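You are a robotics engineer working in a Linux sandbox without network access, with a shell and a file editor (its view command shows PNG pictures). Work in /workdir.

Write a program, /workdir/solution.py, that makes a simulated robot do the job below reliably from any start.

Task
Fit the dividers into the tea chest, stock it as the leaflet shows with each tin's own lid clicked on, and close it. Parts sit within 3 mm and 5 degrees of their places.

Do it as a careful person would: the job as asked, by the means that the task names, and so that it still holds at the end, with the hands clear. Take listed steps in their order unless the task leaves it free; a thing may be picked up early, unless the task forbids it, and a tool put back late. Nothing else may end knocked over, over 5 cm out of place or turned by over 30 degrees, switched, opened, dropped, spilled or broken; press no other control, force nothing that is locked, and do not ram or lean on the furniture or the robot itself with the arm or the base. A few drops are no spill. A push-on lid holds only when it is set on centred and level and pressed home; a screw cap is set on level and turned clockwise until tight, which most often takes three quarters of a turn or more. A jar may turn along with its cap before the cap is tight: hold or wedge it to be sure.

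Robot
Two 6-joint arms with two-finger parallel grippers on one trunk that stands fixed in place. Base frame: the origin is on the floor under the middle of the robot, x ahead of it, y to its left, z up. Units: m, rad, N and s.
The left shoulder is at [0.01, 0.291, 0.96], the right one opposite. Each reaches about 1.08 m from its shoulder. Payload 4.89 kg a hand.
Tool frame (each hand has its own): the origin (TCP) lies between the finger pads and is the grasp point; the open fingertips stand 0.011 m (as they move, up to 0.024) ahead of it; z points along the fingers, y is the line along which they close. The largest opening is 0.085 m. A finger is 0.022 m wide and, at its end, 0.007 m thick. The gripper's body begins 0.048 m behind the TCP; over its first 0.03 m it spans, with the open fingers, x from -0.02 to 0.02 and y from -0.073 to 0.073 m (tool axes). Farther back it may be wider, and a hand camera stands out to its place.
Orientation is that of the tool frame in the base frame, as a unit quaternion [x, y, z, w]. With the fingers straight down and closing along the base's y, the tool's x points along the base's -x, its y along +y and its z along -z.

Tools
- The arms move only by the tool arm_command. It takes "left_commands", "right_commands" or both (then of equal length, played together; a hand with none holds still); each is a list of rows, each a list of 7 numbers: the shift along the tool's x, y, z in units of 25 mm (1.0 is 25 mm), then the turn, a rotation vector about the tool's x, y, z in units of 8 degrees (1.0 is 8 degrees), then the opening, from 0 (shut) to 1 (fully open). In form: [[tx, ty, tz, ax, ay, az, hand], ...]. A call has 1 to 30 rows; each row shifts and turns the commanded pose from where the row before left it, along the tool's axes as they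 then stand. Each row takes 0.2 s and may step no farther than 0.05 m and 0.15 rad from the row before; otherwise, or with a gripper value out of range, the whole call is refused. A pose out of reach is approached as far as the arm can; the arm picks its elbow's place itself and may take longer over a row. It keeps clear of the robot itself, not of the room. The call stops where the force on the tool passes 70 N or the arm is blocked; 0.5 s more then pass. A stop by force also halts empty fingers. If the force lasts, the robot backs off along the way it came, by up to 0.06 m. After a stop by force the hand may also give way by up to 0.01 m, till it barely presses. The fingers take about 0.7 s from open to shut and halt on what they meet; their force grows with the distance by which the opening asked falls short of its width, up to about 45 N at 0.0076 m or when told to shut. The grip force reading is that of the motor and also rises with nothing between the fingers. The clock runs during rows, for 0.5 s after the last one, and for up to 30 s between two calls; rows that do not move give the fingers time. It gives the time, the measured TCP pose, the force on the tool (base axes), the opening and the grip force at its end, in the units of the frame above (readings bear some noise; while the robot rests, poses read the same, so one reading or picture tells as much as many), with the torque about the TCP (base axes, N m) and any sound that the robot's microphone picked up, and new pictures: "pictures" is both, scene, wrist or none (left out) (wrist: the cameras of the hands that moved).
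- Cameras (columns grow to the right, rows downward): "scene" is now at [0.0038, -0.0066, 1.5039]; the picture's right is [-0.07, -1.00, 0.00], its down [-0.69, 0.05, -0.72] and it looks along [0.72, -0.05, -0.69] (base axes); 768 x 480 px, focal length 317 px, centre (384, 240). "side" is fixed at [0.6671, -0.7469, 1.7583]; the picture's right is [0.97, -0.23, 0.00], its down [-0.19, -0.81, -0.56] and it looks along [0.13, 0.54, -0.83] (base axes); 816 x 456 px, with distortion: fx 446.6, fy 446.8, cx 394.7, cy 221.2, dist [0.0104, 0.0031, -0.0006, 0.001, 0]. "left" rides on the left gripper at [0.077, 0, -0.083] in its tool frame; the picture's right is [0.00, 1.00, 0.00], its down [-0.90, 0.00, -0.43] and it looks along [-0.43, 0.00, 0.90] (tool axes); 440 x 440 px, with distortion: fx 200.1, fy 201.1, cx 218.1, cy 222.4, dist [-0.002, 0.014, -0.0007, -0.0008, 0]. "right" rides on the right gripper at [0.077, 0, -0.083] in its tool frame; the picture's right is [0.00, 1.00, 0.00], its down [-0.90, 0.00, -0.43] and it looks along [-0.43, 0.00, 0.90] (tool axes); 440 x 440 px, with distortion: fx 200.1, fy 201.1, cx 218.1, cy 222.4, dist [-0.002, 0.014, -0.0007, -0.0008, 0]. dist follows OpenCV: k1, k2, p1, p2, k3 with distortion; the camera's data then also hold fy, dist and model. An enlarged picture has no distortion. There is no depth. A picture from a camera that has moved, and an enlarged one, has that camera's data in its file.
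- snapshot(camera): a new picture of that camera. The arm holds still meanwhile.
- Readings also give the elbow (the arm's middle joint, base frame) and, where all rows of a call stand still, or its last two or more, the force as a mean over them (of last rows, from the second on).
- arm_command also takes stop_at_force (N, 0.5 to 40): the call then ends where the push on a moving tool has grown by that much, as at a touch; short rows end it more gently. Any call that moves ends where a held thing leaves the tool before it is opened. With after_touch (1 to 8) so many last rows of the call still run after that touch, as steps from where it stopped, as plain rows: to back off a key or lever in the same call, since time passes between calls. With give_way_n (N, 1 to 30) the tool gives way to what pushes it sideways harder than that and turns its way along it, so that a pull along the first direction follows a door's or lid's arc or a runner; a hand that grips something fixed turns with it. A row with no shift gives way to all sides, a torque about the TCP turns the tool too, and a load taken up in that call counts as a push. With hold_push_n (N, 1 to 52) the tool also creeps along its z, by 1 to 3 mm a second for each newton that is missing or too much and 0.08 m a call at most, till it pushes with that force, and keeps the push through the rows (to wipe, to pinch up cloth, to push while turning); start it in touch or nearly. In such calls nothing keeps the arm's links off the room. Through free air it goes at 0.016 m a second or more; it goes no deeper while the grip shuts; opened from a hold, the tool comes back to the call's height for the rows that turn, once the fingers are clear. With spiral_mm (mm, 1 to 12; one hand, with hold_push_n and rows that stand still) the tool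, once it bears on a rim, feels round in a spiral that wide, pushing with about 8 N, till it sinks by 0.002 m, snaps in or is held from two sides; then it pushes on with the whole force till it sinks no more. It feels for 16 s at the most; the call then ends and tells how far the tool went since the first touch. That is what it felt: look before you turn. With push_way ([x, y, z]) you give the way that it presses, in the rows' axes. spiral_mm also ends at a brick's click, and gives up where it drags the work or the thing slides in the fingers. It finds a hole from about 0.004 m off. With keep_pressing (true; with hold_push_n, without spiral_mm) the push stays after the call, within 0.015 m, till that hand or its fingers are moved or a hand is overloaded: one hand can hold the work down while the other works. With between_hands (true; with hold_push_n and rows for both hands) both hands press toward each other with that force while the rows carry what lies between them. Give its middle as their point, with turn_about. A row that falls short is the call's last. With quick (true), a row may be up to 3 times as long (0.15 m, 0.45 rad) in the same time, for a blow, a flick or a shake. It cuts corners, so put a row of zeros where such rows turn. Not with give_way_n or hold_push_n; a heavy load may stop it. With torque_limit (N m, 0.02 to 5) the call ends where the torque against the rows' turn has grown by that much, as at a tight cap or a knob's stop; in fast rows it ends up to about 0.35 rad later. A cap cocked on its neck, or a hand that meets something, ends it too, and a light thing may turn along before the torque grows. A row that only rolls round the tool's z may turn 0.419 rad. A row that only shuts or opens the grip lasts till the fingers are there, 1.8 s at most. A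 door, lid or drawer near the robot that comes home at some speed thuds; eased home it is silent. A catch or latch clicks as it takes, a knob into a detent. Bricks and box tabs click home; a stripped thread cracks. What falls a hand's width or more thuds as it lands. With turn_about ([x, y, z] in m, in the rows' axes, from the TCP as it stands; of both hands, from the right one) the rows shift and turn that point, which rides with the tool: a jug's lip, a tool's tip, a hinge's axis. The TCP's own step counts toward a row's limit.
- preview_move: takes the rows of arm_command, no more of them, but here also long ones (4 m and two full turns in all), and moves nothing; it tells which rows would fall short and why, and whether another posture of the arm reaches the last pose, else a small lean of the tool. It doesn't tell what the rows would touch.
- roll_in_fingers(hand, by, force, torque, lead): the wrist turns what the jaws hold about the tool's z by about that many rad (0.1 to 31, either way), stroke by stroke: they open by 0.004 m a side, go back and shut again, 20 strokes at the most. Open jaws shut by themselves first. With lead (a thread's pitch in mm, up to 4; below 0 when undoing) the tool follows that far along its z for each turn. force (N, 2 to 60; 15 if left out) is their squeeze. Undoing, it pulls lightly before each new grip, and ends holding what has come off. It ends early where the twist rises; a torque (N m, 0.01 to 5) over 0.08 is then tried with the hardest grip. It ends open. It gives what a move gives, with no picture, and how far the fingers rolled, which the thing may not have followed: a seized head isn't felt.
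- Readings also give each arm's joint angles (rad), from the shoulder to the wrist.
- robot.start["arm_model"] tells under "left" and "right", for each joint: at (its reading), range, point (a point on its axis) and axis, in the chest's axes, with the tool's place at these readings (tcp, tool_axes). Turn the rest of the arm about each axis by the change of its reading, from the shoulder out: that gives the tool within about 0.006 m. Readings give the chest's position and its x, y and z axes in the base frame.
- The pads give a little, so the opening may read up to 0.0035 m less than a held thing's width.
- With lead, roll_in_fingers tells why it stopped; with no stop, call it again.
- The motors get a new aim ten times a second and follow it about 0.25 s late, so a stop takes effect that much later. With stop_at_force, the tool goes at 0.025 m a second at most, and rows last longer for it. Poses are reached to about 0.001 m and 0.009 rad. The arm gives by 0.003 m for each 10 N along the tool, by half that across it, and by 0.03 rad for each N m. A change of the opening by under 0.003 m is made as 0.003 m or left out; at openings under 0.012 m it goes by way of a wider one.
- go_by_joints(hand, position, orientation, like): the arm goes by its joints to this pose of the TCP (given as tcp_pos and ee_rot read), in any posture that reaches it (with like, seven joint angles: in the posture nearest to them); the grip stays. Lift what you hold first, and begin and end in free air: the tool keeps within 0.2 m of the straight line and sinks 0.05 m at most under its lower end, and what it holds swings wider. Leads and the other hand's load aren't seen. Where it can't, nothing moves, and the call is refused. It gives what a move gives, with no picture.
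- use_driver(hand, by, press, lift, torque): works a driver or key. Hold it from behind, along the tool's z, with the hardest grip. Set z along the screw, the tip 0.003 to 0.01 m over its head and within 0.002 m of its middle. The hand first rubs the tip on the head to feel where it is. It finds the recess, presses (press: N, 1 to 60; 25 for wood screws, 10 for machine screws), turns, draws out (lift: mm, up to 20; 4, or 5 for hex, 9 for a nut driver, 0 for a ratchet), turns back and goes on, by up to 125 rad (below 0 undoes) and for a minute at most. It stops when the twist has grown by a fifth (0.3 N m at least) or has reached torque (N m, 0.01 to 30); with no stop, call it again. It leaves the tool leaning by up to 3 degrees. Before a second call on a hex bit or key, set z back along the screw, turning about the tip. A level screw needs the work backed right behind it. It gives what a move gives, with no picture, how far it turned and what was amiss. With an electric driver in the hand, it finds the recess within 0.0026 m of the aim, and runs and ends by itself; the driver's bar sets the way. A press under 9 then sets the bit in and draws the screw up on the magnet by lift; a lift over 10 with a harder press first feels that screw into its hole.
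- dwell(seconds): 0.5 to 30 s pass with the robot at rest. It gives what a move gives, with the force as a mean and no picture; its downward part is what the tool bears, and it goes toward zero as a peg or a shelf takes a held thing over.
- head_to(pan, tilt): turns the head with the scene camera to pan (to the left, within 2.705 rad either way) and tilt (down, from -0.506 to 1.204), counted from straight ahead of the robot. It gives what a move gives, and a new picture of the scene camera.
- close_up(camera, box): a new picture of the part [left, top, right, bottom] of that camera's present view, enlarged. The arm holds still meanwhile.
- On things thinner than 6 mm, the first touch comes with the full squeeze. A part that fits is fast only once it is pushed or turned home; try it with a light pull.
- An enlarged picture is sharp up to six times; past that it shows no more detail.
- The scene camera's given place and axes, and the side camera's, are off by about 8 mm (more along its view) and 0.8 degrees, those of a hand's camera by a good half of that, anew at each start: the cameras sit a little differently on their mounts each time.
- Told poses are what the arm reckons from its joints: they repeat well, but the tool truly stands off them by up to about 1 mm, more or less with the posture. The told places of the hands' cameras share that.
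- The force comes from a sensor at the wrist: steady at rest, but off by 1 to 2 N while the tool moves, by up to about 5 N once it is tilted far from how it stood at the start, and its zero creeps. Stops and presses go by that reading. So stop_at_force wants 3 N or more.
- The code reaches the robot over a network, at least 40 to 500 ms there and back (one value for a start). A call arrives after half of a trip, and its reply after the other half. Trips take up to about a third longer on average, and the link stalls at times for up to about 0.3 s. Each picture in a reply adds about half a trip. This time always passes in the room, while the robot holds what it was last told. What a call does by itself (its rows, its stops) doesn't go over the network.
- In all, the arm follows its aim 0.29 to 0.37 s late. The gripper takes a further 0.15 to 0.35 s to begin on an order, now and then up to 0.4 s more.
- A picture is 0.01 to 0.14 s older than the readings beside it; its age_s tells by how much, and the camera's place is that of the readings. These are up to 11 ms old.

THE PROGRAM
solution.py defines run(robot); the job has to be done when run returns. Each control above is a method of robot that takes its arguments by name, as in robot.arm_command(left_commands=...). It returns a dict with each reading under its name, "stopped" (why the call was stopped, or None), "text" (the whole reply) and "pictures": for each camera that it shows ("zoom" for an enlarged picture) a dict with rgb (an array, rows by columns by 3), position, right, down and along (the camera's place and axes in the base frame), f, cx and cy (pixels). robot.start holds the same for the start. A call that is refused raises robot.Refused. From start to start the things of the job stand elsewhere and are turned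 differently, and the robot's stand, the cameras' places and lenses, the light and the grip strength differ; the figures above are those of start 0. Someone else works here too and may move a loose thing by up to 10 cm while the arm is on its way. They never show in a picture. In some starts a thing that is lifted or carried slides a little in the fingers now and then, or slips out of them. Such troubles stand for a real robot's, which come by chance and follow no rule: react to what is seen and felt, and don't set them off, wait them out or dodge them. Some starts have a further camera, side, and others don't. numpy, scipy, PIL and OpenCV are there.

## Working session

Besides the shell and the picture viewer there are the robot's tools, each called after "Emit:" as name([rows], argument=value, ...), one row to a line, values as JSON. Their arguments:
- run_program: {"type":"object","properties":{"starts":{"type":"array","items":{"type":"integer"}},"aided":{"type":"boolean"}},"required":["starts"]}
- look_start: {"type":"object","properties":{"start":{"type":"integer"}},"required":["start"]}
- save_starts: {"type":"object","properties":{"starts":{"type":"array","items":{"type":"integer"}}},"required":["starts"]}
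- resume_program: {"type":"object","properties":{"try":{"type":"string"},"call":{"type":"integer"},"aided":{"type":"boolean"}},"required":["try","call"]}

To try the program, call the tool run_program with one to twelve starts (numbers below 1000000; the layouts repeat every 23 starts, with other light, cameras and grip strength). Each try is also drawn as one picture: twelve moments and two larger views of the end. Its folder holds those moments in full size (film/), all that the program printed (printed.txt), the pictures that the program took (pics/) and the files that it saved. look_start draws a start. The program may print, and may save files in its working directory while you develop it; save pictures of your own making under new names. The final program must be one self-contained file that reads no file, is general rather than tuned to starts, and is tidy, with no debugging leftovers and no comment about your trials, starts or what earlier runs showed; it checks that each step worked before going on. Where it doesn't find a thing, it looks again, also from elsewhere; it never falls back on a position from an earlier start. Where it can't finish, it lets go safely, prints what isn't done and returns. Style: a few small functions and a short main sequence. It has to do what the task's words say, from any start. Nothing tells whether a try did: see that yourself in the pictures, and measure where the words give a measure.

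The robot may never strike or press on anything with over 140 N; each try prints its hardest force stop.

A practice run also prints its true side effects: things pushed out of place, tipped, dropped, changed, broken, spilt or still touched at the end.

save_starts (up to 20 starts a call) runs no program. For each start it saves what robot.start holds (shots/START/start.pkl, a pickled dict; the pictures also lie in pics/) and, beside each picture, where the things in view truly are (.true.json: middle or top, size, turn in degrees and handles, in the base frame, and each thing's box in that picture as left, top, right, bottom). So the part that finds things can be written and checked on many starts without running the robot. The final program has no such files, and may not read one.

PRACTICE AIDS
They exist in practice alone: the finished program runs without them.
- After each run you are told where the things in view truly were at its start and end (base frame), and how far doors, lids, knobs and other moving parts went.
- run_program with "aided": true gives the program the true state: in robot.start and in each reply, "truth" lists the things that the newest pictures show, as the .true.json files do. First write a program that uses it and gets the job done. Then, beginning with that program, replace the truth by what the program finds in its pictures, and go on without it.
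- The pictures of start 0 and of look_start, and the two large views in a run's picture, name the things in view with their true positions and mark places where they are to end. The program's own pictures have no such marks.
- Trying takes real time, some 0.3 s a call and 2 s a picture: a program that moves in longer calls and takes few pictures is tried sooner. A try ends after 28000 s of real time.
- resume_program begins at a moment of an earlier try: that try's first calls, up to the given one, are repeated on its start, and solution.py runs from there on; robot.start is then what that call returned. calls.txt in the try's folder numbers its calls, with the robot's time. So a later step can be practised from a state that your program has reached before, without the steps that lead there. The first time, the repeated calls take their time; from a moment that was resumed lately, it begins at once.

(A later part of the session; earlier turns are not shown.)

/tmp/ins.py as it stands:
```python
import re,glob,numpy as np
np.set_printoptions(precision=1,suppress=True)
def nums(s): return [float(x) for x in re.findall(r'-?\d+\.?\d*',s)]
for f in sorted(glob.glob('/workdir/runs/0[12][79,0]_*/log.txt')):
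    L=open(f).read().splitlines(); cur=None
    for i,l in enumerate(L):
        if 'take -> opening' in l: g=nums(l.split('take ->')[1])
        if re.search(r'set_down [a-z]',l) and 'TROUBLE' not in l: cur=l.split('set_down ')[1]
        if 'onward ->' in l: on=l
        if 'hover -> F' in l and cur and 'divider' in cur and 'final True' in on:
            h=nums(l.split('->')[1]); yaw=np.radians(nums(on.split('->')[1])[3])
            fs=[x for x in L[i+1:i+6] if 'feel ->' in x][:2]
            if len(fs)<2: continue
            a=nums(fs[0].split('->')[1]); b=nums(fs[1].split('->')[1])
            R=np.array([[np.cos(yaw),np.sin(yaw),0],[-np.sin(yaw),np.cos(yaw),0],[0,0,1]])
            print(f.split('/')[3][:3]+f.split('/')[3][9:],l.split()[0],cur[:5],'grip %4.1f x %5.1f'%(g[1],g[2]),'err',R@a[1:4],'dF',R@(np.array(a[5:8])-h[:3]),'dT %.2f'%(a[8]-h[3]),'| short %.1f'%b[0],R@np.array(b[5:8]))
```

```bash
cd /workdir; ls runs/021_start65; cat runs/021_start65/printed.txt; for s in 65 66 67 68 69 70 71 72 73 74; do echo "== $s snaps $(grep -c 'heard.*snap' runs/021_start$s/log.txt) $(cat runs/021_start$s/printed.txt | head -3)"; dev/ev 021_start$s | cut -c1-120; done
```

```text
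calls.txt
film
film.png
log.txt
pics
printed.txt
solution.py
state_0036.pkl
state_0061.pkl
state_0072.pkl
state_0106.pkl
state_0134.pkl
state_0164.pkl
state_0188.pkl
state_0218.pkl
state_0240.pkl
state_0265.pkl
state_0326.pkl
state_0355.pkl
state_0376.pkl
state_0407.pkl
state_0415.pkl
state_0446.pkl
state_0454.pkl
state_0477.pkl
state_0499.pkl
state_0522.pkl
state_0551.pkl
state_0568.pkl
state_0579.pkl
views.pkl
== 65 snaps 4 
72 hover TROUBLE the short divider 1 slipped out
72 find_again short divider 1
82 seek -> [706.2 371.3 22.0 y78.6 t0.0]
287 remedy -> blue tin lid off [ 1.1 -1.9 2.6] proud 7.5 turn 11.6 PUSH 
300 remedy -> blue tin lid off [ 0.7 -1. 2.9] proud 6.2 turn 8.2 PUSH 
313 remedy -> blue tin lid off [ 1.3 -3. 0.3] proud 1.0 turn 2.1 PUSH 
363 remedy -> green tin lid off [ 1.5 -1.5 -1.1] proud -0.5 turn 1.9 PUSH 
551 remedy -> green tin lid off [-0.1 -2.3 -0.9] proud -0.7 turn 0.7 PUSH 
557 remedy -> green tin lid off [ 0. -2.3 -0.9] proud -0.7 turn 0.5 PUSH 
579 hover TROUBLE the tea chest lid slipped out
579 find_again tea chest lid
589 seek -> [933.1 419.0 17.0 y-32.4 t0.0]
616 remedy -> tea chest lid off [ 3.6 -0.3 1.5] proud 4.5 turn 1.3 PUSH 
634 END
== 66 snaps 4 
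72 hover TROUBLE the short divider 1 slipped out
72 find_again short divider 1
82 seek -> [733.3 454.9 22.0 y81.4 t0.0]
208 hover TROUBLE the blue tea tin slipped out
208 find_again blue tea tin
218 seek -> [1046.7 -236.5 27.9 y11.3 t0.0]
427 hover TROUBLE the red tin lid slipped out
427 find_again red tin lid
437 seek -> [868.8 -220.3 5.4 y35.9 t0.0]
478 hover TROUBLE the yellow tin lid slipped out
478 find_again yellow tin lid
488 seek -> [687.4 30.0 5.4 y-19.4 t0.0]
529 hover TROUBLE the orange carton slipped out
529 find_again orange carton
539 seek -> [773.5 -99.7 29.8 y-16.3 t0.0]
645 remedy -> blue tin lid off [ 2.6 -0. -0.2] proud 0.2 turn 2.4 PUSH 
651 remedy -> blue tin lid off [ 2.3 0.3 -0.8] proud -0.3 turn 1.6 PUSH 
691 remedy -> tea chest lid off [1.6 2.7 1.4] proud 4.0 turn 1.5 PUSH 
706 remedy -> tea chest lid off [1. 2.3 1.6] proud 4.0 turn 1.3 PUSH 
724 END
== 67 snaps 4 
44 hover TROUBLE the long divider slipped out
44 find_again long divider
54 seek -> [765.3 403.4 35.4 y-58.8 t40.2]
115 remedy -> short divider 1 off [0.3 2.3 0.5] proud 0.6 turn 0.3 PUSH 
214 hover TROUBLE the green tea tin slipped out
214 find_again green tea tin
224 seek -> [723.5 -129.5 27.9 y140.9 t0.0]
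276 hover TROUBLE the yellow tea tin slipped out
276 find_again yellow tea tin
286 seek -> [616.6 -165.9 27.9 y-17.0 t0.0]
584 END
== 68 snaps 4 
122 remedy -> short divider 2 off [-0.5 4.9 0.7] proud 1.1 turn 0.4 PUSH 
507 remedy -> purple carton off [-0.5 0.1 0.3] proud 0.9 turn 4.3 PUSH 
524 remedy -> green tin lid off [-3.2 -1.1 -0.4] proud 0.4 turn 2.2 PUSH 
530 remedy -> green tin lid off [-2.9 -0.9 -1. ] proud -0.4 turn 2.3 PUSH 
541 remedy -> red tin lid off [-0.8 -2. -0.3] proud 0.3 turn 2.4 PUSH 
547 remedy -> red tin lid off [-1.1 -1.8 -0.5] proud 0.2 turn 2.7 PUSH 
590 END
== 69 snaps 4 
87 remedy -> short divider 1 off [-0.3 -3.1 0.9] proud 1.2 turn 0.3 PUSH 
100 remedy -> short divider 1 off [-0.1 -2.9 0.3] proud 0.5 turn 0.3 PUSH 
113 remedy -> short divider 1 off [-0.1 -3.3 -0.7] proud -0.3 turn 0.5 PUSH 
126 remedy -> short divider 1 off [-0.1 -3.3 0. ] proud 0.3 turn 0.4 PUSH 
139 remedy -> short divider 1 off [-0. -3.1 -0.4] proud -0.2 turn 0.4 PUSH 
150 seek -> [733.0 79.9 29.8 y78.9 t1.7]
202 remedy -> short divider 2 off [-0.5 -2.9 1.8] proud 2.4 turn 3.6 PUSH 
604 remedy -> blue tin lid off [ 2.2 -1.5 -0.4] proud 0.5 turn 2.1 PUSH 
610 remedy -> blue tin lid off [ 2.4 -1.4 -1. ] proud -1.0 turn 0.7 PUSH 
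653 END
== 70 snaps 4 
303 remedy -> green tin lid off [-0.7 -0.8 3.3] proud 7.0 turn 8.7 PUSH 
408 remedy -> yellow tin lid off [ 0.4 -3.1 -1.2] proud -0.9 turn 3.8 PUSH 
520 remedy -> blue tin lid off [ 0.7 -2. -0.6] proud -0.1 turn 3.0 PUSH 
526 remedy -> red tin lid off [-1.3 -2.4 -0.9] proud -0.5 turn 2.9 PUSH 
532 remedy -> red tin lid off [-1. -2.6 -1. ] proud -0.3 turn 3.8 PUSH 
573 END
== 71 snaps 4 
91 remedy -> short divider 1 off [-0. -2.9 0.6] proud 1.1 turn 0.6 PUSH 
106 remedy -> short divider 1 off [ 0.4 -2.5 1.2] proud 1.7 turn 0.6 PUSH 
600 remedy -> blue tin lid off [ 2.4 -2.9 -0.6] proud -0.4 turn 0.6 PUSH 
606 remedy -> blue tin lid off [ 2.5 -3. -0.8] proud -0.7 turn 0.7 PUSH 
626 take TROUBLE the tea chest lid is not where it was
626 find_again tea chest lid
636 seek -> [849.9 503.8 17.0 y-72.4 t0.0]
664 END
== 72 snaps 4 
107 remedy -> short divider 2 off [-0.1 2.2 -0.1] proud -0.1 turn 0.6 PUSH 
441 remedy -> white carton off [ 1.2 1.8 -0.1] proud 0.0 turn 0.6 PUSH 
480 hover TROUBLE the purple carton slipped out
480 find_again purple carton
490 seek -> [692.5 -39.9 29.8 y-124.1 t0.0]
516 remedy -> blue tin lid off [-0.1 -2.5 -0.7] proud -0.4 turn 2.6 PUSH 
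522 remedy -> blue tin lid off [-0.3 -2.5 -1.2] proud -1.0 turn 2.7 PUSH 
565 END
== 73 snaps 4 
32 solve_mounts -> None n 13
169 remedy -> short divider 3 off [-0.2 2.3 0.2] proud 0.2 turn 0.1 PUSH 
289 take TROUBLE the blue tin lid does not stay put
289 find_again blue tin lid
299 seek -> [1044.2 -362.4 5.4 y70.6 t0.0]
316 take TROUBLE the blue tin lid does not stay put
316 find_again blue tin lid
326 seek -> [1044.2 -362.6 5.4 y59.2 t0.0]
342 take TROUBLE the blue tin lid does not stay put
342 find_again blue tin lid
352 seek -> [1044.2 -362.4 5.4 y160.9 t0.0]
414 remedy -> green tin lid off [-1.7 -3.5 2.8] proud 8.5 turn 13.2 PUSH 
643 END
== 74 snaps 4 
474 remedy -> blue tin lid off [ 2.2 -1.3 -0.4] proud -0.0 turn 1.4 PUSH 
480 remedy -> blue tin lid off [ 2. -0.7 -0.9] proud -0.8 turn 0.9 PUSH 
491 remedy -> green tin lid off [-0.4 -2.4 -0.5] proud -0.2 turn 2.6 PUSH 
497 remedy -> green tin lid off [-0.4 -2.1 -0.7] proud -0.4 turn 4.8 PUSH 
540 END
```

View /workdir/runs/021_start66/film.png

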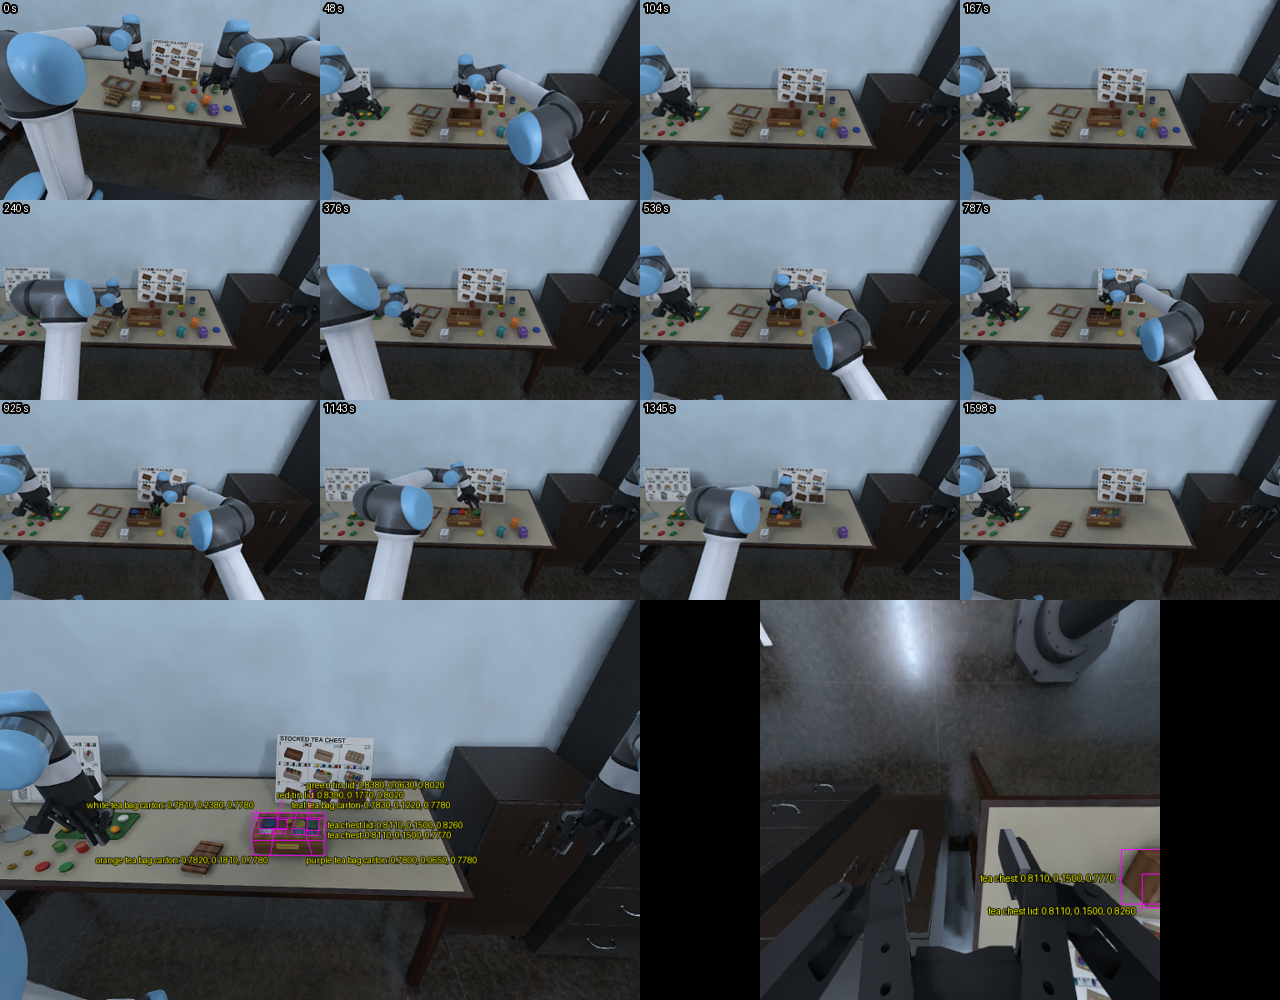

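```bash
cd /workdir && W=150 dev/lg 021_start73 272 290 'tea chest \[' | head -30; echo; W=170 dev/lg 021_start65 266 288 'tea chest \[' | cut -c1-150; echo;  W=170 dev/lg 021_start70 282 304 'tea chest \[|survey' | cut -c1-150; echo; W=170 dev/lg 021_start73 394 415 'tea chest \[|survey' | cut -c1-150
```

```text
273 see [119, 121] yellow tea tin [933.6 13.0 36.4 y21.4 t0.2] moved 1.1 0.8 fill 0.30 edges 0.97 
273 remedy -> yellow tea tin off [-0.3 -0.5 0.4] proud 0.5 turn 0.8 ok 
273 fit blue tin lid cpu 151 pics 124
273 survey 
275 survey -> []
275 take blue tin lid[1042.9 -365.4 5.3 y100.0]
275 best -> right cost 13.3 t40 open 68 F
278 see [123] blue tin lid [1043.6 -362.6 5.3 y109.3] moved 3.0 9.3 fill 0.99 edges 0.75 
278 best -> right cost 12.9 t40 open 68 F
280 see [124] blue tin lid [1042.8 -362.9 5.3 y84.9] moved 0.8 9.4 fill 0.97 edges 0.71 
280 best -> right cost 12.3 t40 open 68 F
282 see [125] blue tin lid [1043.6 -362.9 5.3 y108.3] moved 0.8 8.5 fill 0.99 edges 0.75 
282 best -> right cost 12.9 t40 open 68 F
284 see [126] blue tin lid [1043.3 -362.8 5.3 y86.1] moved 0.4 7.2 fill 0.98 edges 0.72 
284 best -> right cost 13.1 t40 open 68 F
286 see [127] blue tin lid [1043.6 -362.6 5.3 y75.6] moved 0.4 10.6 fill 0.99 edges 0.74 
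286 best -> right cost 13.8 t40 open 62 F
289 see [128] blue tin lid [1043.0 -362.9 5.3 y98.1] moved 0.7 7.6 fill 0.98 edges 0.74 
289 take TROUBLE the blue tin lid does not stay put
289 find_again blue tin lid cpu 162 pics 131
289 free_hands 

267 survey -> []
267 take blue tin lid[1008.6 -403.7 5.3 y80.4]
267 best -> right cost 9.0 t15 open 68 F
270 see [122] blue tin lid [1010.4 -402.0 5.3 y87.8] moved 2.4 7.5 fill 0.98 edges 0.79 
270 best -> right cost 9.0 t20 open 68 F
272 feel -> short 1.0 err [0.5 0.1 0.8] 0.32 F [0.1, 0.3, 0.0] twist -0.02
273 take -> opening 50.4 force 31.8 grip [9.5 0.0 19.1 y180.0 t160.0]
273 set_down blue tin lid
273 onward -> tool [753.1 75.3 94.9 y-27.1 t20.0] drop 11.3 F
276 see [124] blue tin lid [751.2 75.1 94.7 y-27.0 t0.3] moved 0.1 0.0 fill 0.99 edges 0.79 
276 grip change [-0.6 -1.1 -0.2] turn 0.0 slid 1.3
276 onward -> tool [751.9 75.4 98.4 y-27.2 t20.0] drop 15.2 F
277 hover -> F [0.3, -0.1, -0.2] twist -0.00
278 feel -> short 0.8 err [ 0.6 -0.3 -0.5] 0.33 F [0.4, -0.1, 0.4] twist 0.05
287 see [126, 128] blue tin lid [752.0 75.3 64.8 y-29.6 t11.1] moved 3.2 11.4 fill 0.95 edges 0.82 
287 remedy -> blue tin lid off [ 1.1 -1.9 2.6] proud 7.5 turn 11.6 PUSH 
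287 press blue tin lid at [-7.2 0. 5.4] force 5 drag (array([-3.5, 2. , 0. ]), np.float64(0.0))

282 take green tin lid[733.8 178.3 5.3 y-40.6]
282 best -> left cost 8.7 t5 open 68 F
285 see [133] green tin lid [734.2 177.1 5.3 y-45.5] moved 1.2 4.9 fill 0.96 edges 0.81 
285 best -> left cost 8.7 t10 open 68 F
287 feel -> short 0.8 err [-0.4 0.2 -0.6] 0.35 F [0.1, 0.0, -0.4] twist 0.02
288 take -> opening 52.0 force 33.5 grip [-0.1 0.0 18.8 y180.0 t170.0]
288 set_down green tin lid
288 onward -> tool [870.7 225.2 94.9 y-58.4 t10.0] drop 13.9 F
291 see [135] green tin lid [868.1 227.8 94.0 y-58.5 t0.1] moved 0.4 0.3 fill 0.97 edges 0.86 
291 grip change [ 0.5 0. -0.5] turn 0.1 slid 0.8
291 onward -> tool [869.1 224.9 94.9 y-58.5 t9.9] drop 14.4 F
292 hover -> F [0.2, 0.0, 0.2] twist 0.04
293 feel -> short 0.3 err [ 0.3 -0. -0. ] 0.16 F [0.1, -0.1, 0.0] twist 0.04
303 see [137, 141] green tin lid [868.1 227.9 65.6 y-56.5 t8.4] moved 3.3 8.6 fill 0.95 edges 0.83 
303 remedy -> green tin lid off [-0.7 -0.8 3.3] proud 7.0 turn 8.7 PUSH 
303 press green tin lid at [-7.2 0. 5.3] force 5 drag (array([-2.2, 3.3, 0. ]), np.float64(0.0))

394 see [166] green tin lid [687.7 65.9 5.3 y106.2] moved 1.8 5.6 fill 0.97 edges 0.79 
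394 best -> right cost 9.8 t15 open 68 F
396 feel -> short 0.3 err [-0.1 0.2 0.1] 0.25 F [-0.6, -0.9, 0.9] twist -0.04
397 take -> opening 51.5 force 24.5 grip [8.7 0.0 19.2 y180.0 t165.0]
397 set_down green tin lid
397 onward -> tool [929.0 -44.5 98.0 y20.6 t15.0] drop 14.7 F
402 see [170] green tin lid [925.1 -47.4 95.2 y20.7 t0.5] moved 0.1 0.1 fill 0.96 edges 0.78 
402 grip change [ 1. -1.3 0.1] turn -0.4 slid 1.8
402 onward -> tool [930.8 -43.1 98.0 y20.7 t14.6] drop 14.4 F
403 hover -> F [-0.4, 0.0, -0.5] twist -0.06
404 feel -> short 0.6 err [-0.2 -0.3 0.5] 0.15 F [-0.8, -0.1, 1.5] twist -0.09
414 see [172, 176] green tin lid [924.4 -43.8 65.5 y21.8 t13.3] moved 4.5 13.4 fill 0.92 edges 0.85 
414 remedy -> green tin lid off [-1.7 -3.5 2.8] proud 8.5 turn 13.2 PUSH 
414 press green tin lid at [-0. -3.8 5.4] force 5 drag (array([ 1.4, -3.7, 0. ]), np.float64(0.0))
```

```bash
cd /workdir && W=170 dev/lg 021_start66 668 724 'survey' | awk '!s[substr($0,1,30)]++' | cut -c1-140; echo; W=170 dev/lg 021_start65 589 634 'survey|see .*tea chest \[' | awk '!s[substr($0,1,30)]++' | cut -c1-140; python3 /tmp/ins.py 2>&1 | tail -1; sed -i 's/0\[12\]\[79,0\]_/02[1-9]_/' /tmp/ins.py; python3 /tmp/ins.py | sed -E 's/ +/ /g' | awk '{print}' | cut -c1-120 | awk 'NR%2'
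```

```text
669 see [262, 263] tea chest lid [906.1 490.9 17.0 y-101.9] moved 4.7 0.0 fill 0.61 edges 0.39 
669 best -> left cost 2.1 t0 open 40 F
671 feel -> short 0.4 err [0.3 0.3 0.2] 0.23 F [0.1, -1.2, -0.7] twist -0.01
672 take -> opening 24.0 force 38.4 grip [0.3 0.0 27.3 y-75.0 t180.0]
672 set_down tea chest lid
672 onward -> tool [811.7 150.2 114.3 y15.0] drop 0.0 F
674 see [264] tea chest [812.6 148.1 37.0 y-89.3] moved 2.3 0.7 fill 0.42 edges 0.64 
676 see [265, 266] tea chest [811.1 150.6 37.0 y-90.0] moved 0.5 0.0 fill 0.67 edges 0.73 
677 see [267] tea chest lid [810.1 150.5 106.5 y-89.9 t0.4] moved 0.1 0.0 fill 0.63 edges 0.61 
677 grip change [ 0.9 0.6 -0.1] turn -0.1 slid 1.2
677 onward -> tool [813.9 147.9 114.2 y15.7 t0.1] drop 0.0 F
678 hover -> F [0.5, -0.7, -3.1] twist 0.05
679 STOP r9 touchn [-0.2, -0.6, -1.9] [-0.5, 0.0, -0.3]
679 feel -> short 4.9 err [-0. 0.8 4.8] 0.32 F [-0.2, -0.6, -1.9] twist -0.04
683 see [268] tea chest [812.6 148.1 37.0 y-89.3] moved 0.0 0.0 fill 0.00 edges 0.00 
685 see [269, 270] tea chest [811.1 150.7 37.0 y-90.0] moved 2.9 0.7 fill 0.70 edges 0.87 
688 see [272] tea chest [811.0 150.7 37.0 y-90.0] moved 0.1 0.0 fill 0.00 edges 0.28 
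690 see [273, 274] tea chest [811.2 150.6 37.0 y-90.0] moved 0.0 0.0 fill 0.67 edges 0.87 
691 see [271, 275] tea chest lid [813.7 149.1 88.4 y-89.0 t1.1] moved 2.0 1.2 fill 0.68 edges 0.66 
691 remedy -> tea chest lid off [1.6 2.7 1.4] proud 4.0 turn 1.5 PUSH 
691 press tea chest lid at [107. 49. -3.] force 5 drag (array([-2.7, 1.6, 0. ]), np.float64(0.0))
694 STOP r9 touchn [0.0, -0.5, 0.3] [-0.8, 0.0, -0.4]
694 feel -> short 3.7 err [-0.1 -0.2 3.7] 0.37 F [0.0, -0.5, 0.3] twist -0.02
698 see [276] tea chest [811.2 150.6 37.0 y-90.0] moved 0.0 0.0 fill 0.00 edges 0.00 
700 see [277, 278] tea chest [811.1 150.6 37.0 y-90.0] moved 0.1 0.0 fill 0.70 edges 0.86 
703 see [280] tea chest [810.8 150.6 37.0 y-89.8] moved 0.3 0.2 fill 0.00 edges 0.65 
705 see [281, 282] tea chest [810.8 150.6 37.0 y-89.9] moved 0.3 0.1 fill 0.68 edges 0.82 
706 see [279, 283] tea chest lid [813.1 149.7 88.5 y-89.1 t1.1] moved 0.8 0.3 fill 0.67 edges 0.66 
706 remedy -> tea chest lid off [1. 2.3 1.6] proud 4.0 turn 1.3 PUSH 
706 press tea chest lid at [107. -49. -3.] force 5 drag (array([-2.3, 1. , 0. ]), np.float64(0.0))
709 feel -> short 1.4 err [-0.5 0.6 1.1] 0.34 F [0.1, 0.1, 2.0] twist -0.04
713 see [284] tea chest [810.8 150.6 37.0 y-89.9] moved 0.0 0.0 fill 0.00 edges 0.00 
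715 see [285, 286] tea chest [811.2 150.6 37.0 y-90.1] moved 0.4 0.2 fill 0.69 edges 0.70 
718 see [288] tea chest [810.3 150.6 37.0 y-89.8] moved 0.9 0.2 fill 0.00 edges 0.68 
720 see [289, 290] tea chest [810.5 150.5 37.0 y-90.0] moved 0.6 0.0 fill 0.66 edges 0.62 
721 see [287, 291] tea chest lid [811.2 149.8 85.8 y-89.8 t0.2] moved 3.3 1.4 fill 0.62 edges 0.64 
721 remedy -> tea chest lid off [ 0.7 1. -1.3] proud -0.5 turn 0.3 ok 
721 free_hands 
724 END cpu 312 pics 294

589 see [252, 253, 254] tea chest lid [933.0 419.0 17.6 y-32.5 t0.2] moved 4.3 0.3 fill 0.76 edges 0.53 
589 seek -> [933.1 419.0 17.0 y-32.4]
589 take tea chest lid[933.1 419.0 17.0 y-32.4]
589 best -> left cost 2.4 t0 open 40 F
592 see [255] tea chest lid [932.9 419.9 17.0 y-32.4] moved 0.9 0.0 fill 0.54 edges 0.68 
594 see [256, 257] tea chest lid [933.0 419.9 17.0 y-32.4] moved 0.9 0.0 fill 0.60 edges 0.50 
594 best -> left cost 2.2 t0 open 40 F
596 feel -> short 0.7 err [-0.5 -0.3 0.4] 0.26 F [0.4, 0.5, 0.1] twist -0.09
597 take -> opening 23.9 force 26.0 grip [0.5 -0.0 26.3 y-90.0 t180.0]
597 set_down tea chest lid
597 onward -> tool [844.0 74.3 113.3 y-72.1] drop 0.0 F
602 see [261] tea chest lid [844.2 75.0 107.7 y-162.3 t0.5] moved 0.2 0.1 fill 0.55 edges 0.71 
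602 grip change [ 0.6 0.5 -0.2] turn -0.3 slid 1.2
602 onward -> tool [847.6 74.4 113.1 y-72.1 t0.3] drop 0.0 F
603 hover -> F [0.0, 0.7, -1.9] twist -0.10
604 STOP r10 touch [-0.3, 0.4, 1.0] [1.4, -0.5, -0.6]
604 feel -> short 3.9 err [ 0.4 -0.6 3.9] 0.37 F [-0.3, 0.4, 1.0] twist -0.04
616 see [265, 269] tea chest lid [847.6 74.8 88.7 y-162.3 t1.3] moved 1.9 1.3 fill 0.67 edges 0.68 
616 remedy -> tea chest lid off [ 3.6 -0.3 1.5] proud 4.5 turn 1.3 PUSH 
616 press tea chest lid at [-107. 49. -3.] force 5 drag (array([-3.5, -0.8, 0. ]), np.float64(0.0))
619 feel -> short 1.6 err [-0.1 0.4 1.5] 0.42 F [-0.5, 0.2, 3.0] twist 0.21
631 see [273, 277] tea chest lid [844.6 74.4 85.9 y-162.2 t0.1] moved 3.7 1.2 fill 0.66 edges 0.65 
631 remedy -> tea chest lid off [ 1.3 -0. -0.7] proud 0.3 turn 0.6 ok 
631 free_hands 
634 END cpu 244 pics 280
02064 263 short grip 23.4 x -28.0 err [-0.6  0.3 -0.8] dF [ 0.3 -0.3  0. ] dT 0.04 | short 2.4 [-2.2  0.7  3.9]
02165 49 long grip 28.8 x 0.5 err [-0.1 0.6 0.2] dF [-0.1 -0.4 0.2] dT -0.04 | short 2.9 [-1. 1.2 7.6]
02165 120 short grip 29.1 x 29.3 err [-0. 0.6 0. ] dF [ 0.2 -0.3 0.7] dT 0.02 | short 2.1 [ 0.9 -0.1 4.8]
02166 49 long grip 35.5 x 0.6 err [ 0.4 0. -1.1] dF [ 0.1 -0.9 0.9] dT 0.02 | short 3.0 [-0.3 -0.9 7.3]
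02166 142 short grip 35.6 x 29.2 err [-0.2 -0.2 0.1] dF [ 1.6 -0.5 0.4] dT 0.24 | short 2.5 [-1.3 -0.1 5.7]
02167 73 long grip 39.1 x 28.1 err [-0.5 -0.4 -0.3] dF [0.5 0.4 0.6] dT 0.10 | short 2.8 [ 0.8 -0.7 5.6]
02167 142 short grip 38.8 x 28.7 err [-0.1 0.5 0.4] dF [ 0.6 -0.6 0.5] dT 0.07 | short 2.3 [0.4 0.8 4.9]
02168 52 long grip 20.9 x 0.5 err [ 0.1 0.5 -0.5] dF [-0.8 -0.3 0.4] dT -0.10 | short 3.1 [-1.4 0.2 6.8]
02168 108 short grip 20.3 x 29.1 err [ 0.3 -1.2 0.3] dF [0.3 0.6 0.4] dT 0.06 | short 3.1 [0.3 1.4 6.9]
02169 47 long grip 17.7 x 0.6 err [1.2 0.5 0.7] dF [-0.9 -0.1 0.4] dT -0.14 | short 2.8 [-1.2 1.6 2.8]
02169 160 short grip 17.2 x 28.8 err [ 0.5 -0.2 -0.1] dF [ 0.9 0.4 -0.7] dT 0.14 | short 2.5 [-0.2 -1.4 6.4]
02169 229 short grip 17.3 x 28.3 err [ 0.8 -0.4 -0.4] dF [-0.1 0.2 0. ] dT -0.01 | short 2.3 [0.6 1.8 5.5]
02170 77 short grip 37.7 x -30.2 err [-0.6 0.2 0.3] dF [-0.1 0.1 0.3] dT -0.02 | short 2.7 [-0.7 0.2 6.1]
02170 131 short grip 37.6 x -28.9 err [-0.3 -0.1 0.6] dF [ 0.2 -0.4 0. ] dT 0.06 | short 3.1 [-0.8 0. 6.3]
02171 77 short grip 33.1 x 27.6 err [1. 0.2 0.1] dF [ 1. 1.6 -0.1] dT 0.03 | short 3.0 [-0.9 -1.4 7.8]
02171 163 short grip 33.3 x 28.4 err [-0.2 -0.4 -0.3] dF [ 0.4 0.6 -0.6] dT 0.01 | short 3.2 [-0.3 -2. 8.1]
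02172 73 short grip 37.5 x 28.6 err [0.6 0.1 0.4] dF [ 0.6 -0.1 -0.3] dT 0.06 | short 2.9 [-1.2 0.1 6.1]
02172 130 short grip 38.2 x 29.0 err [-0.5 -0.5 -0.7] dF [ 0.2 -0.4 -0.2] dT 0.02 | short 1.9 [-0.3 -0.7 6.4]
02173 105 short grip 20.6 x -29.1 err [ 0.3 0.2 -0.3] dF [ 0.1 -0.6 -0.1] dT 0.04 | short 2.8 [ 0.3 -0.4 5.7]
02173 159 short grip 20.6 x -26.8 err [-0.4 0.4 0.1] dF [-0. 0.3 0.1] dT 0.00 | short 2.6 [ 1. -0.3 3.3]
02174 79 short grip 17.7 x -28.3 err [-0.6 -0.3 -0.9] dF [ 0.4 -0.3 0.9] dT 0.04 | short 2.4 [-1.4 0.2 7.2]
02174 137 short grip 18.4 x -28.8 err [ 0.8 -0.1 0.6] dF [ 0.1 -0.7 0.7] dT 0.00 | short 2.8 [-1.1 0.2 6.3]
```

```bash
cd /workdir && wc -l src/*.py && cat build.sh && cat src/p7_job.py
```

```text
  101 src/p1_geometry.py
  218 src/p2_things.py
  373 src/p3_vision.py
  265 src/p4_arm.py
  280 src/p5_bench.py
  179 src/p6_plan.py
  353 src/p7_job.py
 1769 total
#!/bin/bash
# build.sh [final | STATEFILE [recover(0/1) [limit]]]
cd /workdir
cat src/p*.py > solution.py
if [ "$1" != final ]; then
  cat dev/hook.py >> solution.py
  echo "RESUME, RECOVER, LIMIT = '${1:+/workdir/$1}', ${2:-0}, ${3:-99}" >> solution.py
  echo "DRILL = '$DRILL'" >> solution.py
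fi
python3 -m py_compile solution.py && wc -l solution.py
# ---------------------------------------------------------------- handling

def is_near(A, B, distance=12, angle=10):
    return np.less(gap(A, B), (distance, angle)).all()


def take(bench, thing):
    """Goes over the thing, looks at it from there and grips it; gives the plan for it."""
    looked = None
    for _ in range(6):
        plan = Planner(bench, thing).best()
        arm = plan.arm
        bench.park(but=arm)
        if abs(arm.width - plan.opening) > 1:
            arm.set_width(plan.opening)
        above = arm.above(plan.tool, bench.known())
        if looked is arm and is_near(arm.pose, above):
            break
        arm.travel(above, bench.known())
        bench.check(arm.eye, thing)
        looked = arm
    else:
        raise Trouble(f'the {thing.name} does not stay put')
    arm.go(above)
    close_on(thing, plan)
    return plan


def close_on(thing, plan):
    """Lowers the open fingers around the thing and grips it; beside a flat divider they go down till they touch."""
    arm, jaws = plan.arm, plan.jaws
    beyond = 0 if jaws is thing.shape.jaws[0] else 8
    if arm.feel(raised(plan.tool, -beyond), 7) > beyond + 2.5:
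        raise Trouble(f'the fingers met something on their way to the {thing.name}')
    if beyond:
        arm.go(raised(arm.pose, fingertip(jaws.width) - fingertip(plan.opening) - 0.5))
    if thing.shape is CARTON and plan.opening > 60:
        arm.set_width(57)
        if arm.opening > 58.3:
            raise Trouble(f'the {thing.name} lies on its side')
    arm.set_width(jaws.width - jaws.squeeze)
    if not -min(3.8, jaws.squeeze - 1) < arm.opening - jaws.width < 2:
        raise Trouble(f'the fingers did not close on the {thing.name}')
    arm.load, arm.jaws, arm.grip, thing.host = thing, jaws, inv(plan.grasp), None
    arm.grip[[0, 2], 3] = (inv(arm.pose) @ thing.pose)[[0, 2], 3]


def check_grip(bench, arm):
    """Notes how the held thing sits in the fingers; gives how far it has slid."""
    thing = arm.load
    views, others = [bench.look_at(arm.eye, thing)], bench.known(thing)
    T, _ = refine(thing, thing.pose, views, others, freedom(thing.shape, (1, 0.15, 1), (0, 1, 0), arm.pose), 7, 6)
    seen = sighting(thing, T, views, others, freedom(thing.shape, (1, 1, 1), (0, 1, 0), arm.pose), 3, 6)
    if not seen.sure:
        raise Trouble(f'the {thing.name} does not show in the fingers')
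    slid = shift(thing.shape, thing.pose, seen.pose)
    thing.pose, arm.grip = seen.pose, inv(arm.pose) @ seen.pose
    return slid


def hand_over(bench, giver):
    """Holds a flat divider out to the other hand, which takes it by its top edge; gives that hand's plan."""
    thing = giver.load
    tool, _, direct = Planner(bench, thing).onward(giver, True)
    if not direct:
        raise Trouble('the hands cannot meet')
    giver.travel(tool, bench.known())
    check_grip(bench, giver)
    thing.host = bench.giver
    bench.giver.shape, bench.giver.pose = hand_shape(round(giver.opening), 4), giver.pose
    try:
        plan = take(bench, thing)
    finally:
        thing.host = bench.giver.pose = None
    giver.release(giver.opening + 10)
    giver.go(giver.aim @ pose(-45 * Z))
    bench.park()
    return plan


def hover(bench, arm, final):
    """Carries the held thing over its goal and looks at both from there; gives what Planner.onward does."""
    thing, looked = arm.load, False
    for _ in range(6):
        tool, drop, final = Planner(bench, thing).onward(arm, final)
        above = arm.above(tool, bench.known())
        if looked and is_near(arm.pose, above):
            arm.go(above)
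            return tool, drop, final
        arm.travel(above, bench.known())
        if final:
            bench.check(arm.eye, bench.chest)
        if check_grip(bench, arm) > 4 and thing in bench.dividers:
            final = False
        looked = True
    raise Trouble('the chest does not stay put')


def way_into_grooves(arm, tool, end):
    """Tool poses that dip one end of the held divider into its groove, lean it on the groove's back and level it."""
    half = arm.load.shape.parts[0].half[0]
    along, height, dip = np.array([(-2, 75, 8), (-2, 59, 8), (1.5, 59, 8), (1.5, 58, 0), (0.7, 55, 0)]).T
    pivot = np.array([end * half, 0, -15])
    moves = pose(pivot + np.outer(end * along, X) + np.outer(height, Z), np.outer(end * dip / half, Y)) @ pose(-pivot)
    return tool @ arm.grip @ moves @ inv(arm.grip)


def lower(bench, arm, tool, drop, final):
    """Feels the held thing's way down; tells whether it got far enough to be let go.

    A divider that misses a groove turns in the fingers with little force, so the force is read once it should be in.
    """
    thing = arm.load
    if final and thing in bench.dividers:
        *via, inside = min((way_into_grooves(arm, tool, end) for end in (1, -1)), key=lambda way: arm.posture(way)[0].max())
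        lift = arm.lift
        return arm.feel(inside, 8, via) < 2.5 and arm.lift - lift < 2.3 and arm.feel(raised(inside, -57.5), 12) < 22
    beyond = 0 if drop > 0.5 else 2.5 if final else 6
    return arm.feel(raised(tool, -beyond), 6) - beyond + drop < max(thing.shape.drop, 9)


def set_down(bench, arm, final):
    """Puts the held thing into its seat, or else on the table, and lets go; tells whether it went into its seat."""
    thing = arm.load
    for final in (final, final and thing not in bench.dividers, False):
        tool, drop, final = hover(bench, arm, final)
        if lower(bench, arm, tool, drop, final):
            break
        arm.go(arm.above(arm.pose, bench.known()))
    else:
        raise Trouble(f'the {thing.name} met something on its way down')
    thing.pose = raised(tool, -drop) @ arm.grip
    arm.release(release_width(arm.jaws))
    arm.go(arm.above(arm.pose, bench.known()))
    return final


def press(bench, thing, point, force, motion=None):
    """Presses down on a point of the thing with the fingertips, and moves it along; to turn it, they are spread."""
    arm, width = bench.nearer(point), 0 if motion is None or gap(motion, pose())[1] < 1 else 28
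    T, cost = arm.aims(point)
    tips = carried(T, shell((-11, 11), (-7 - width / 2, 7 + width / 2), (fingertip(width),) * 2, 2)) - point
    weights = np.exp(tips[..., 2:].min(1, keepdims=True) - tips[..., 2:])
    lowest = (tips * weights).sum(1) / weights.sum(1)
    lowest[:, 2] = tips[..., 2].min(1)
    T = pose(-lowest) @ T
    cost += reach_cost(arm, T, point[2]) + gap(arm.pose, T)[1] / 200 + 10 * width * abs(T[:, 2, 1])
    cost[lacks(arm, raised(T, 3), cost, Ground(bench.known(thing), 1.5), [width]) > 0] = np.inf
    if not np.isfinite(cost.min()):
        raise Trouble(f'no way to press on the {thing.name}')
    tool = T[cost.argmin()]
    bench.park(but=arm)
    arm.set_width(width)
    arm.travel(arm.above(tool, bench.known(), 20), bench.known())
    arm.feel(raised(tool, -3), 4)
    if force > 20:
        arm.bear_down(force / 2)
    arm.bear_down(force, motion)
    arm.go(raised(arm.aim, 20))


def remedy(bench, thing):
    """The point, the force and the motion with which to press a thing into its exact place; None where it is there."""
    seat, top = nearest_twin(thing, bench.chest.pose @ thing.seat), thing.shape.top
    actual, wanted = carried(thing.pose, top), carried(seat, top)
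    middle, miss, proud = actual.mean(0), (wanted - actual).mean(0) * (1, 1, 0), (actual - wanted)[:, 2]
    high = carried(thing.pose, top - np.clip(top, -18, 18) * (1, 1, 0))[proud.argmax()]
    turn = turn_between(thing.pose, seat) * Z
    if proud.max() > 2.2:
        if thing in bench.dividers:
            return high, 20, None
        return high, 5, pose(4 * unit((high - middle) * (1, 1, 0)) if thing.shape is LID else miss)
    if thing.shape is CARTON and length(turn) > 3.3 * DEG:
        return middle, 5, pose(middle + miss, turn) @ pose(-middle)
    if length(miss) > 2.1 and thing.shape is not TIN:
        return middle - 8 * unit(miss), 5, pose(miss)
    return None


def settle(bench, thing):
    """Looks at a thing in the chest and sets it right with the fingertips; tells whether it then is in its place."""
    for _ in range(5):
        if not bench.inspect([thing]) or not is_placed(bench, thing):
            raise Trouble(f'the {thing.name} is not in its place')
        thing.host = bench.chest
        if not (push := remedy(bench, thing)):
            return True
        press(bench, thing, *push)
    return False


def is_placed(bench, thing):
    """Whether the thing is in or over its seat."""
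    seat = nearest_twin(thing, bench.chest.pose @ thing.seat)
    rise = (thing.at - seat[:3, 3])[2]
    return is_near(thing.pose, raised(seat, rise), 10, 20) and -5 < rise < (25 if thing in bench.dividers else 10)


def free_hands(bench):
    """Draws the hands back; what they hold is put on the table."""
    for arm in sorted(bench.arms, key=lambda arm: bool(arm.load)):
        if arm.load:
            try:
                set_down(bench, arm, False)
            except Trouble:
                if arm.load:
                    arm.feel(raised(arm.pose, -arm.load.corners[:, 2].min()), 5)
        if not is_near(arm.pose, arm.home):
            arm.release(max(arm.opening + 4, 14))
            arm.go(arm.above(arm.pose, bench.known(), 30))
    bench.park()


def find_again(bench, thing):
    """Draws the hands back and looks for the thing, first where it was last."""
    place = None
    for last in (False, False, True):
        try:
            free_hands(bench)
            place = place if thing.pose is None else thing.at
            thing.pose = thing.host = None
            bench.survey(but=thing)
            return bench.seek(thing, place)
        except Trouble:
            if last:
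                raise


def make_room(bench, thing):
    """Moves away a loose thing that bars the hand's way to this one, or else drags this one to where there is more room."""
    loose = sorted((t for t in bench.known(thing) if t.shape.jaws and t.host is None), key=lambda t: length(t.at - thing.at))
    for count, other in enumerate(loose[:4], 1):
        if Planner(bench, thing, without=loose[:count]).effort() < np.inf:
            try:
                return set_down(bench, take(bench, other).arm, False)
            except Trouble:
                return find_again(bench, other)
    if thing.host or (way := Planner(bench, thing).drag()) is None:
        raise Trouble(f'the {thing.name} is out of reach')
    press(bench, thing, np.r_[thing.at[:2], thing.corners[:, 2].max()], 5, pose(way))
    thing.pose = pose(way) @ thing.pose


def bring(bench, thing):
    """Moves the thing to its seat or to a stop on its way; tells which."""
    try:
        plan = take(bench, thing)
    except NoRoom:
        make_room(bench, thing)
        return False
    upward = thing.pose[2, :3]
    if plan.jaws is not thing.shape.jaws[0]:
        plan = hand_over(bench, plan.arm)
    placed = set_down(bench, plan.arm, plan.final)
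    if not placed and upward @ thing.pose[2, :3] < 0.7:
        bench.seek(thing, thing.at)
    return placed


def fit(bench, thing):
    """Brings a thing to its seat, as often as it takes."""
    lost, placed = thing.pose is None, thing.host is bench.chest
    if not placed:
        bench.survey()
    for _ in range(12):
        if lost:
            find_again(bench, thing)
            lost, placed = False, is_placed(bench, thing)
        try:
            if placed or bring(bench, thing):
                if settle(bench, thing):
                    return
                bench.seek(thing, thing.at)
            placed = False
        except Trouble:
            lost = True
    thing.host = None
    raise Trouble(f'the {thing.name} could not be fitted')


# ---------------------------------------------------------------- the job

def prepare(bench):
    """Finds the table and the things on it, and how the cameras really sit."""
    bench.park()
    bench.find_table()
    bench.survey()
    if bench.chest.pose is None:
        bench.seek(bench.chest)
    bench.find_front(bench.calibrate())
    bench.find_table()
    bench.survey()
    for thing in bench.things:
        if thing.pose is None and thing is not bench.rack:
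            bench.seek(thing)


def lay_out(bench):
    """Gives each thing its seat as the leaflet shows it; gives the tins, lids and cartons in the order of their fitting."""
    tin_colours, carton_colours = bench.read_leaflet()
    bench.dividers[0].seat, bench.cover.seat = pose(-7 * Z), pose(50 * Z)
    for divider, x in zip(bench.dividers[1:], (-58, 0, 58)):
        divider.seat = pose((x, 0, -7), 90 * DEG * Z)
    for x, tin, carton in zip(CELLS, tin_colours, carton_colours):
        bench.tins[tin].seat, bench.lids[tin].seat = pose((0.993 * x, 28.4, -1)), pose((x, 29, 25.5))
        bench.cartons[carton].seat = pose((x, -29, 1))
    return ([kind[tin_colours[i]] for i in (0, 3, 1, 2)] for kind in (bench.tins, bench.lids)), \
        [bench.cartons[carton_colours[i]] for i in (1, 2, 0, 3)]


def close_tin(bench, tin, lid):
    """Sets the lid on its tin and presses it till it is heard to click."""
    seat, snaps = lid.seat.copy(), bench.snaps
    lid.seat[:2, 3] = (tin.seat + inv(bench.chest.pose) @ tin.pose)[:2, 3] / 2
    for force in (32, 45, 45):
        fit(bench, lid)
        if bench.snaps > snaps:
            break
        press(bench, lid, carried(lid.pose, LID.top).mean(0), force)
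    lid.seat = seat
    if bench.snaps == snaps:
        print(f'The {lid.name} was pressed home, but not heard to click.')


def review(bench, things):
    """Looks over the things in the chest once more, and sets right what has shifted."""
    seen = bench.inspect(things)
    for thing in things:
        if thing not in seen or remedy(bench, thing):
            fit(bench, thing)


def stock(bench):
    prepare(bench)
    (tins, lids), cartons = lay_out(bench)
    for thing in bench.dividers + tins:
        fit(bench, thing)
    for tin, lid in zip(tins, lids):
        close_tin(bench, tin, lid)
    for carton in cartons:
        fit(bench, carton)
    review(bench, lids + cartons)
    fit(bench, bench.cover)


def run(robot):
    bench = Bench(robot)
    for step in (stock, free_hands):
        try:
            step(bench)
        except (Trouble, robot.Refused) as trouble:
            left = [t.name for t in bench.things if t.shape.jaws and t.host is not bench.chest]
            print(f'Stopped: {trouble}. Not in place: {", ".join(left) or "nothing"}.')
```

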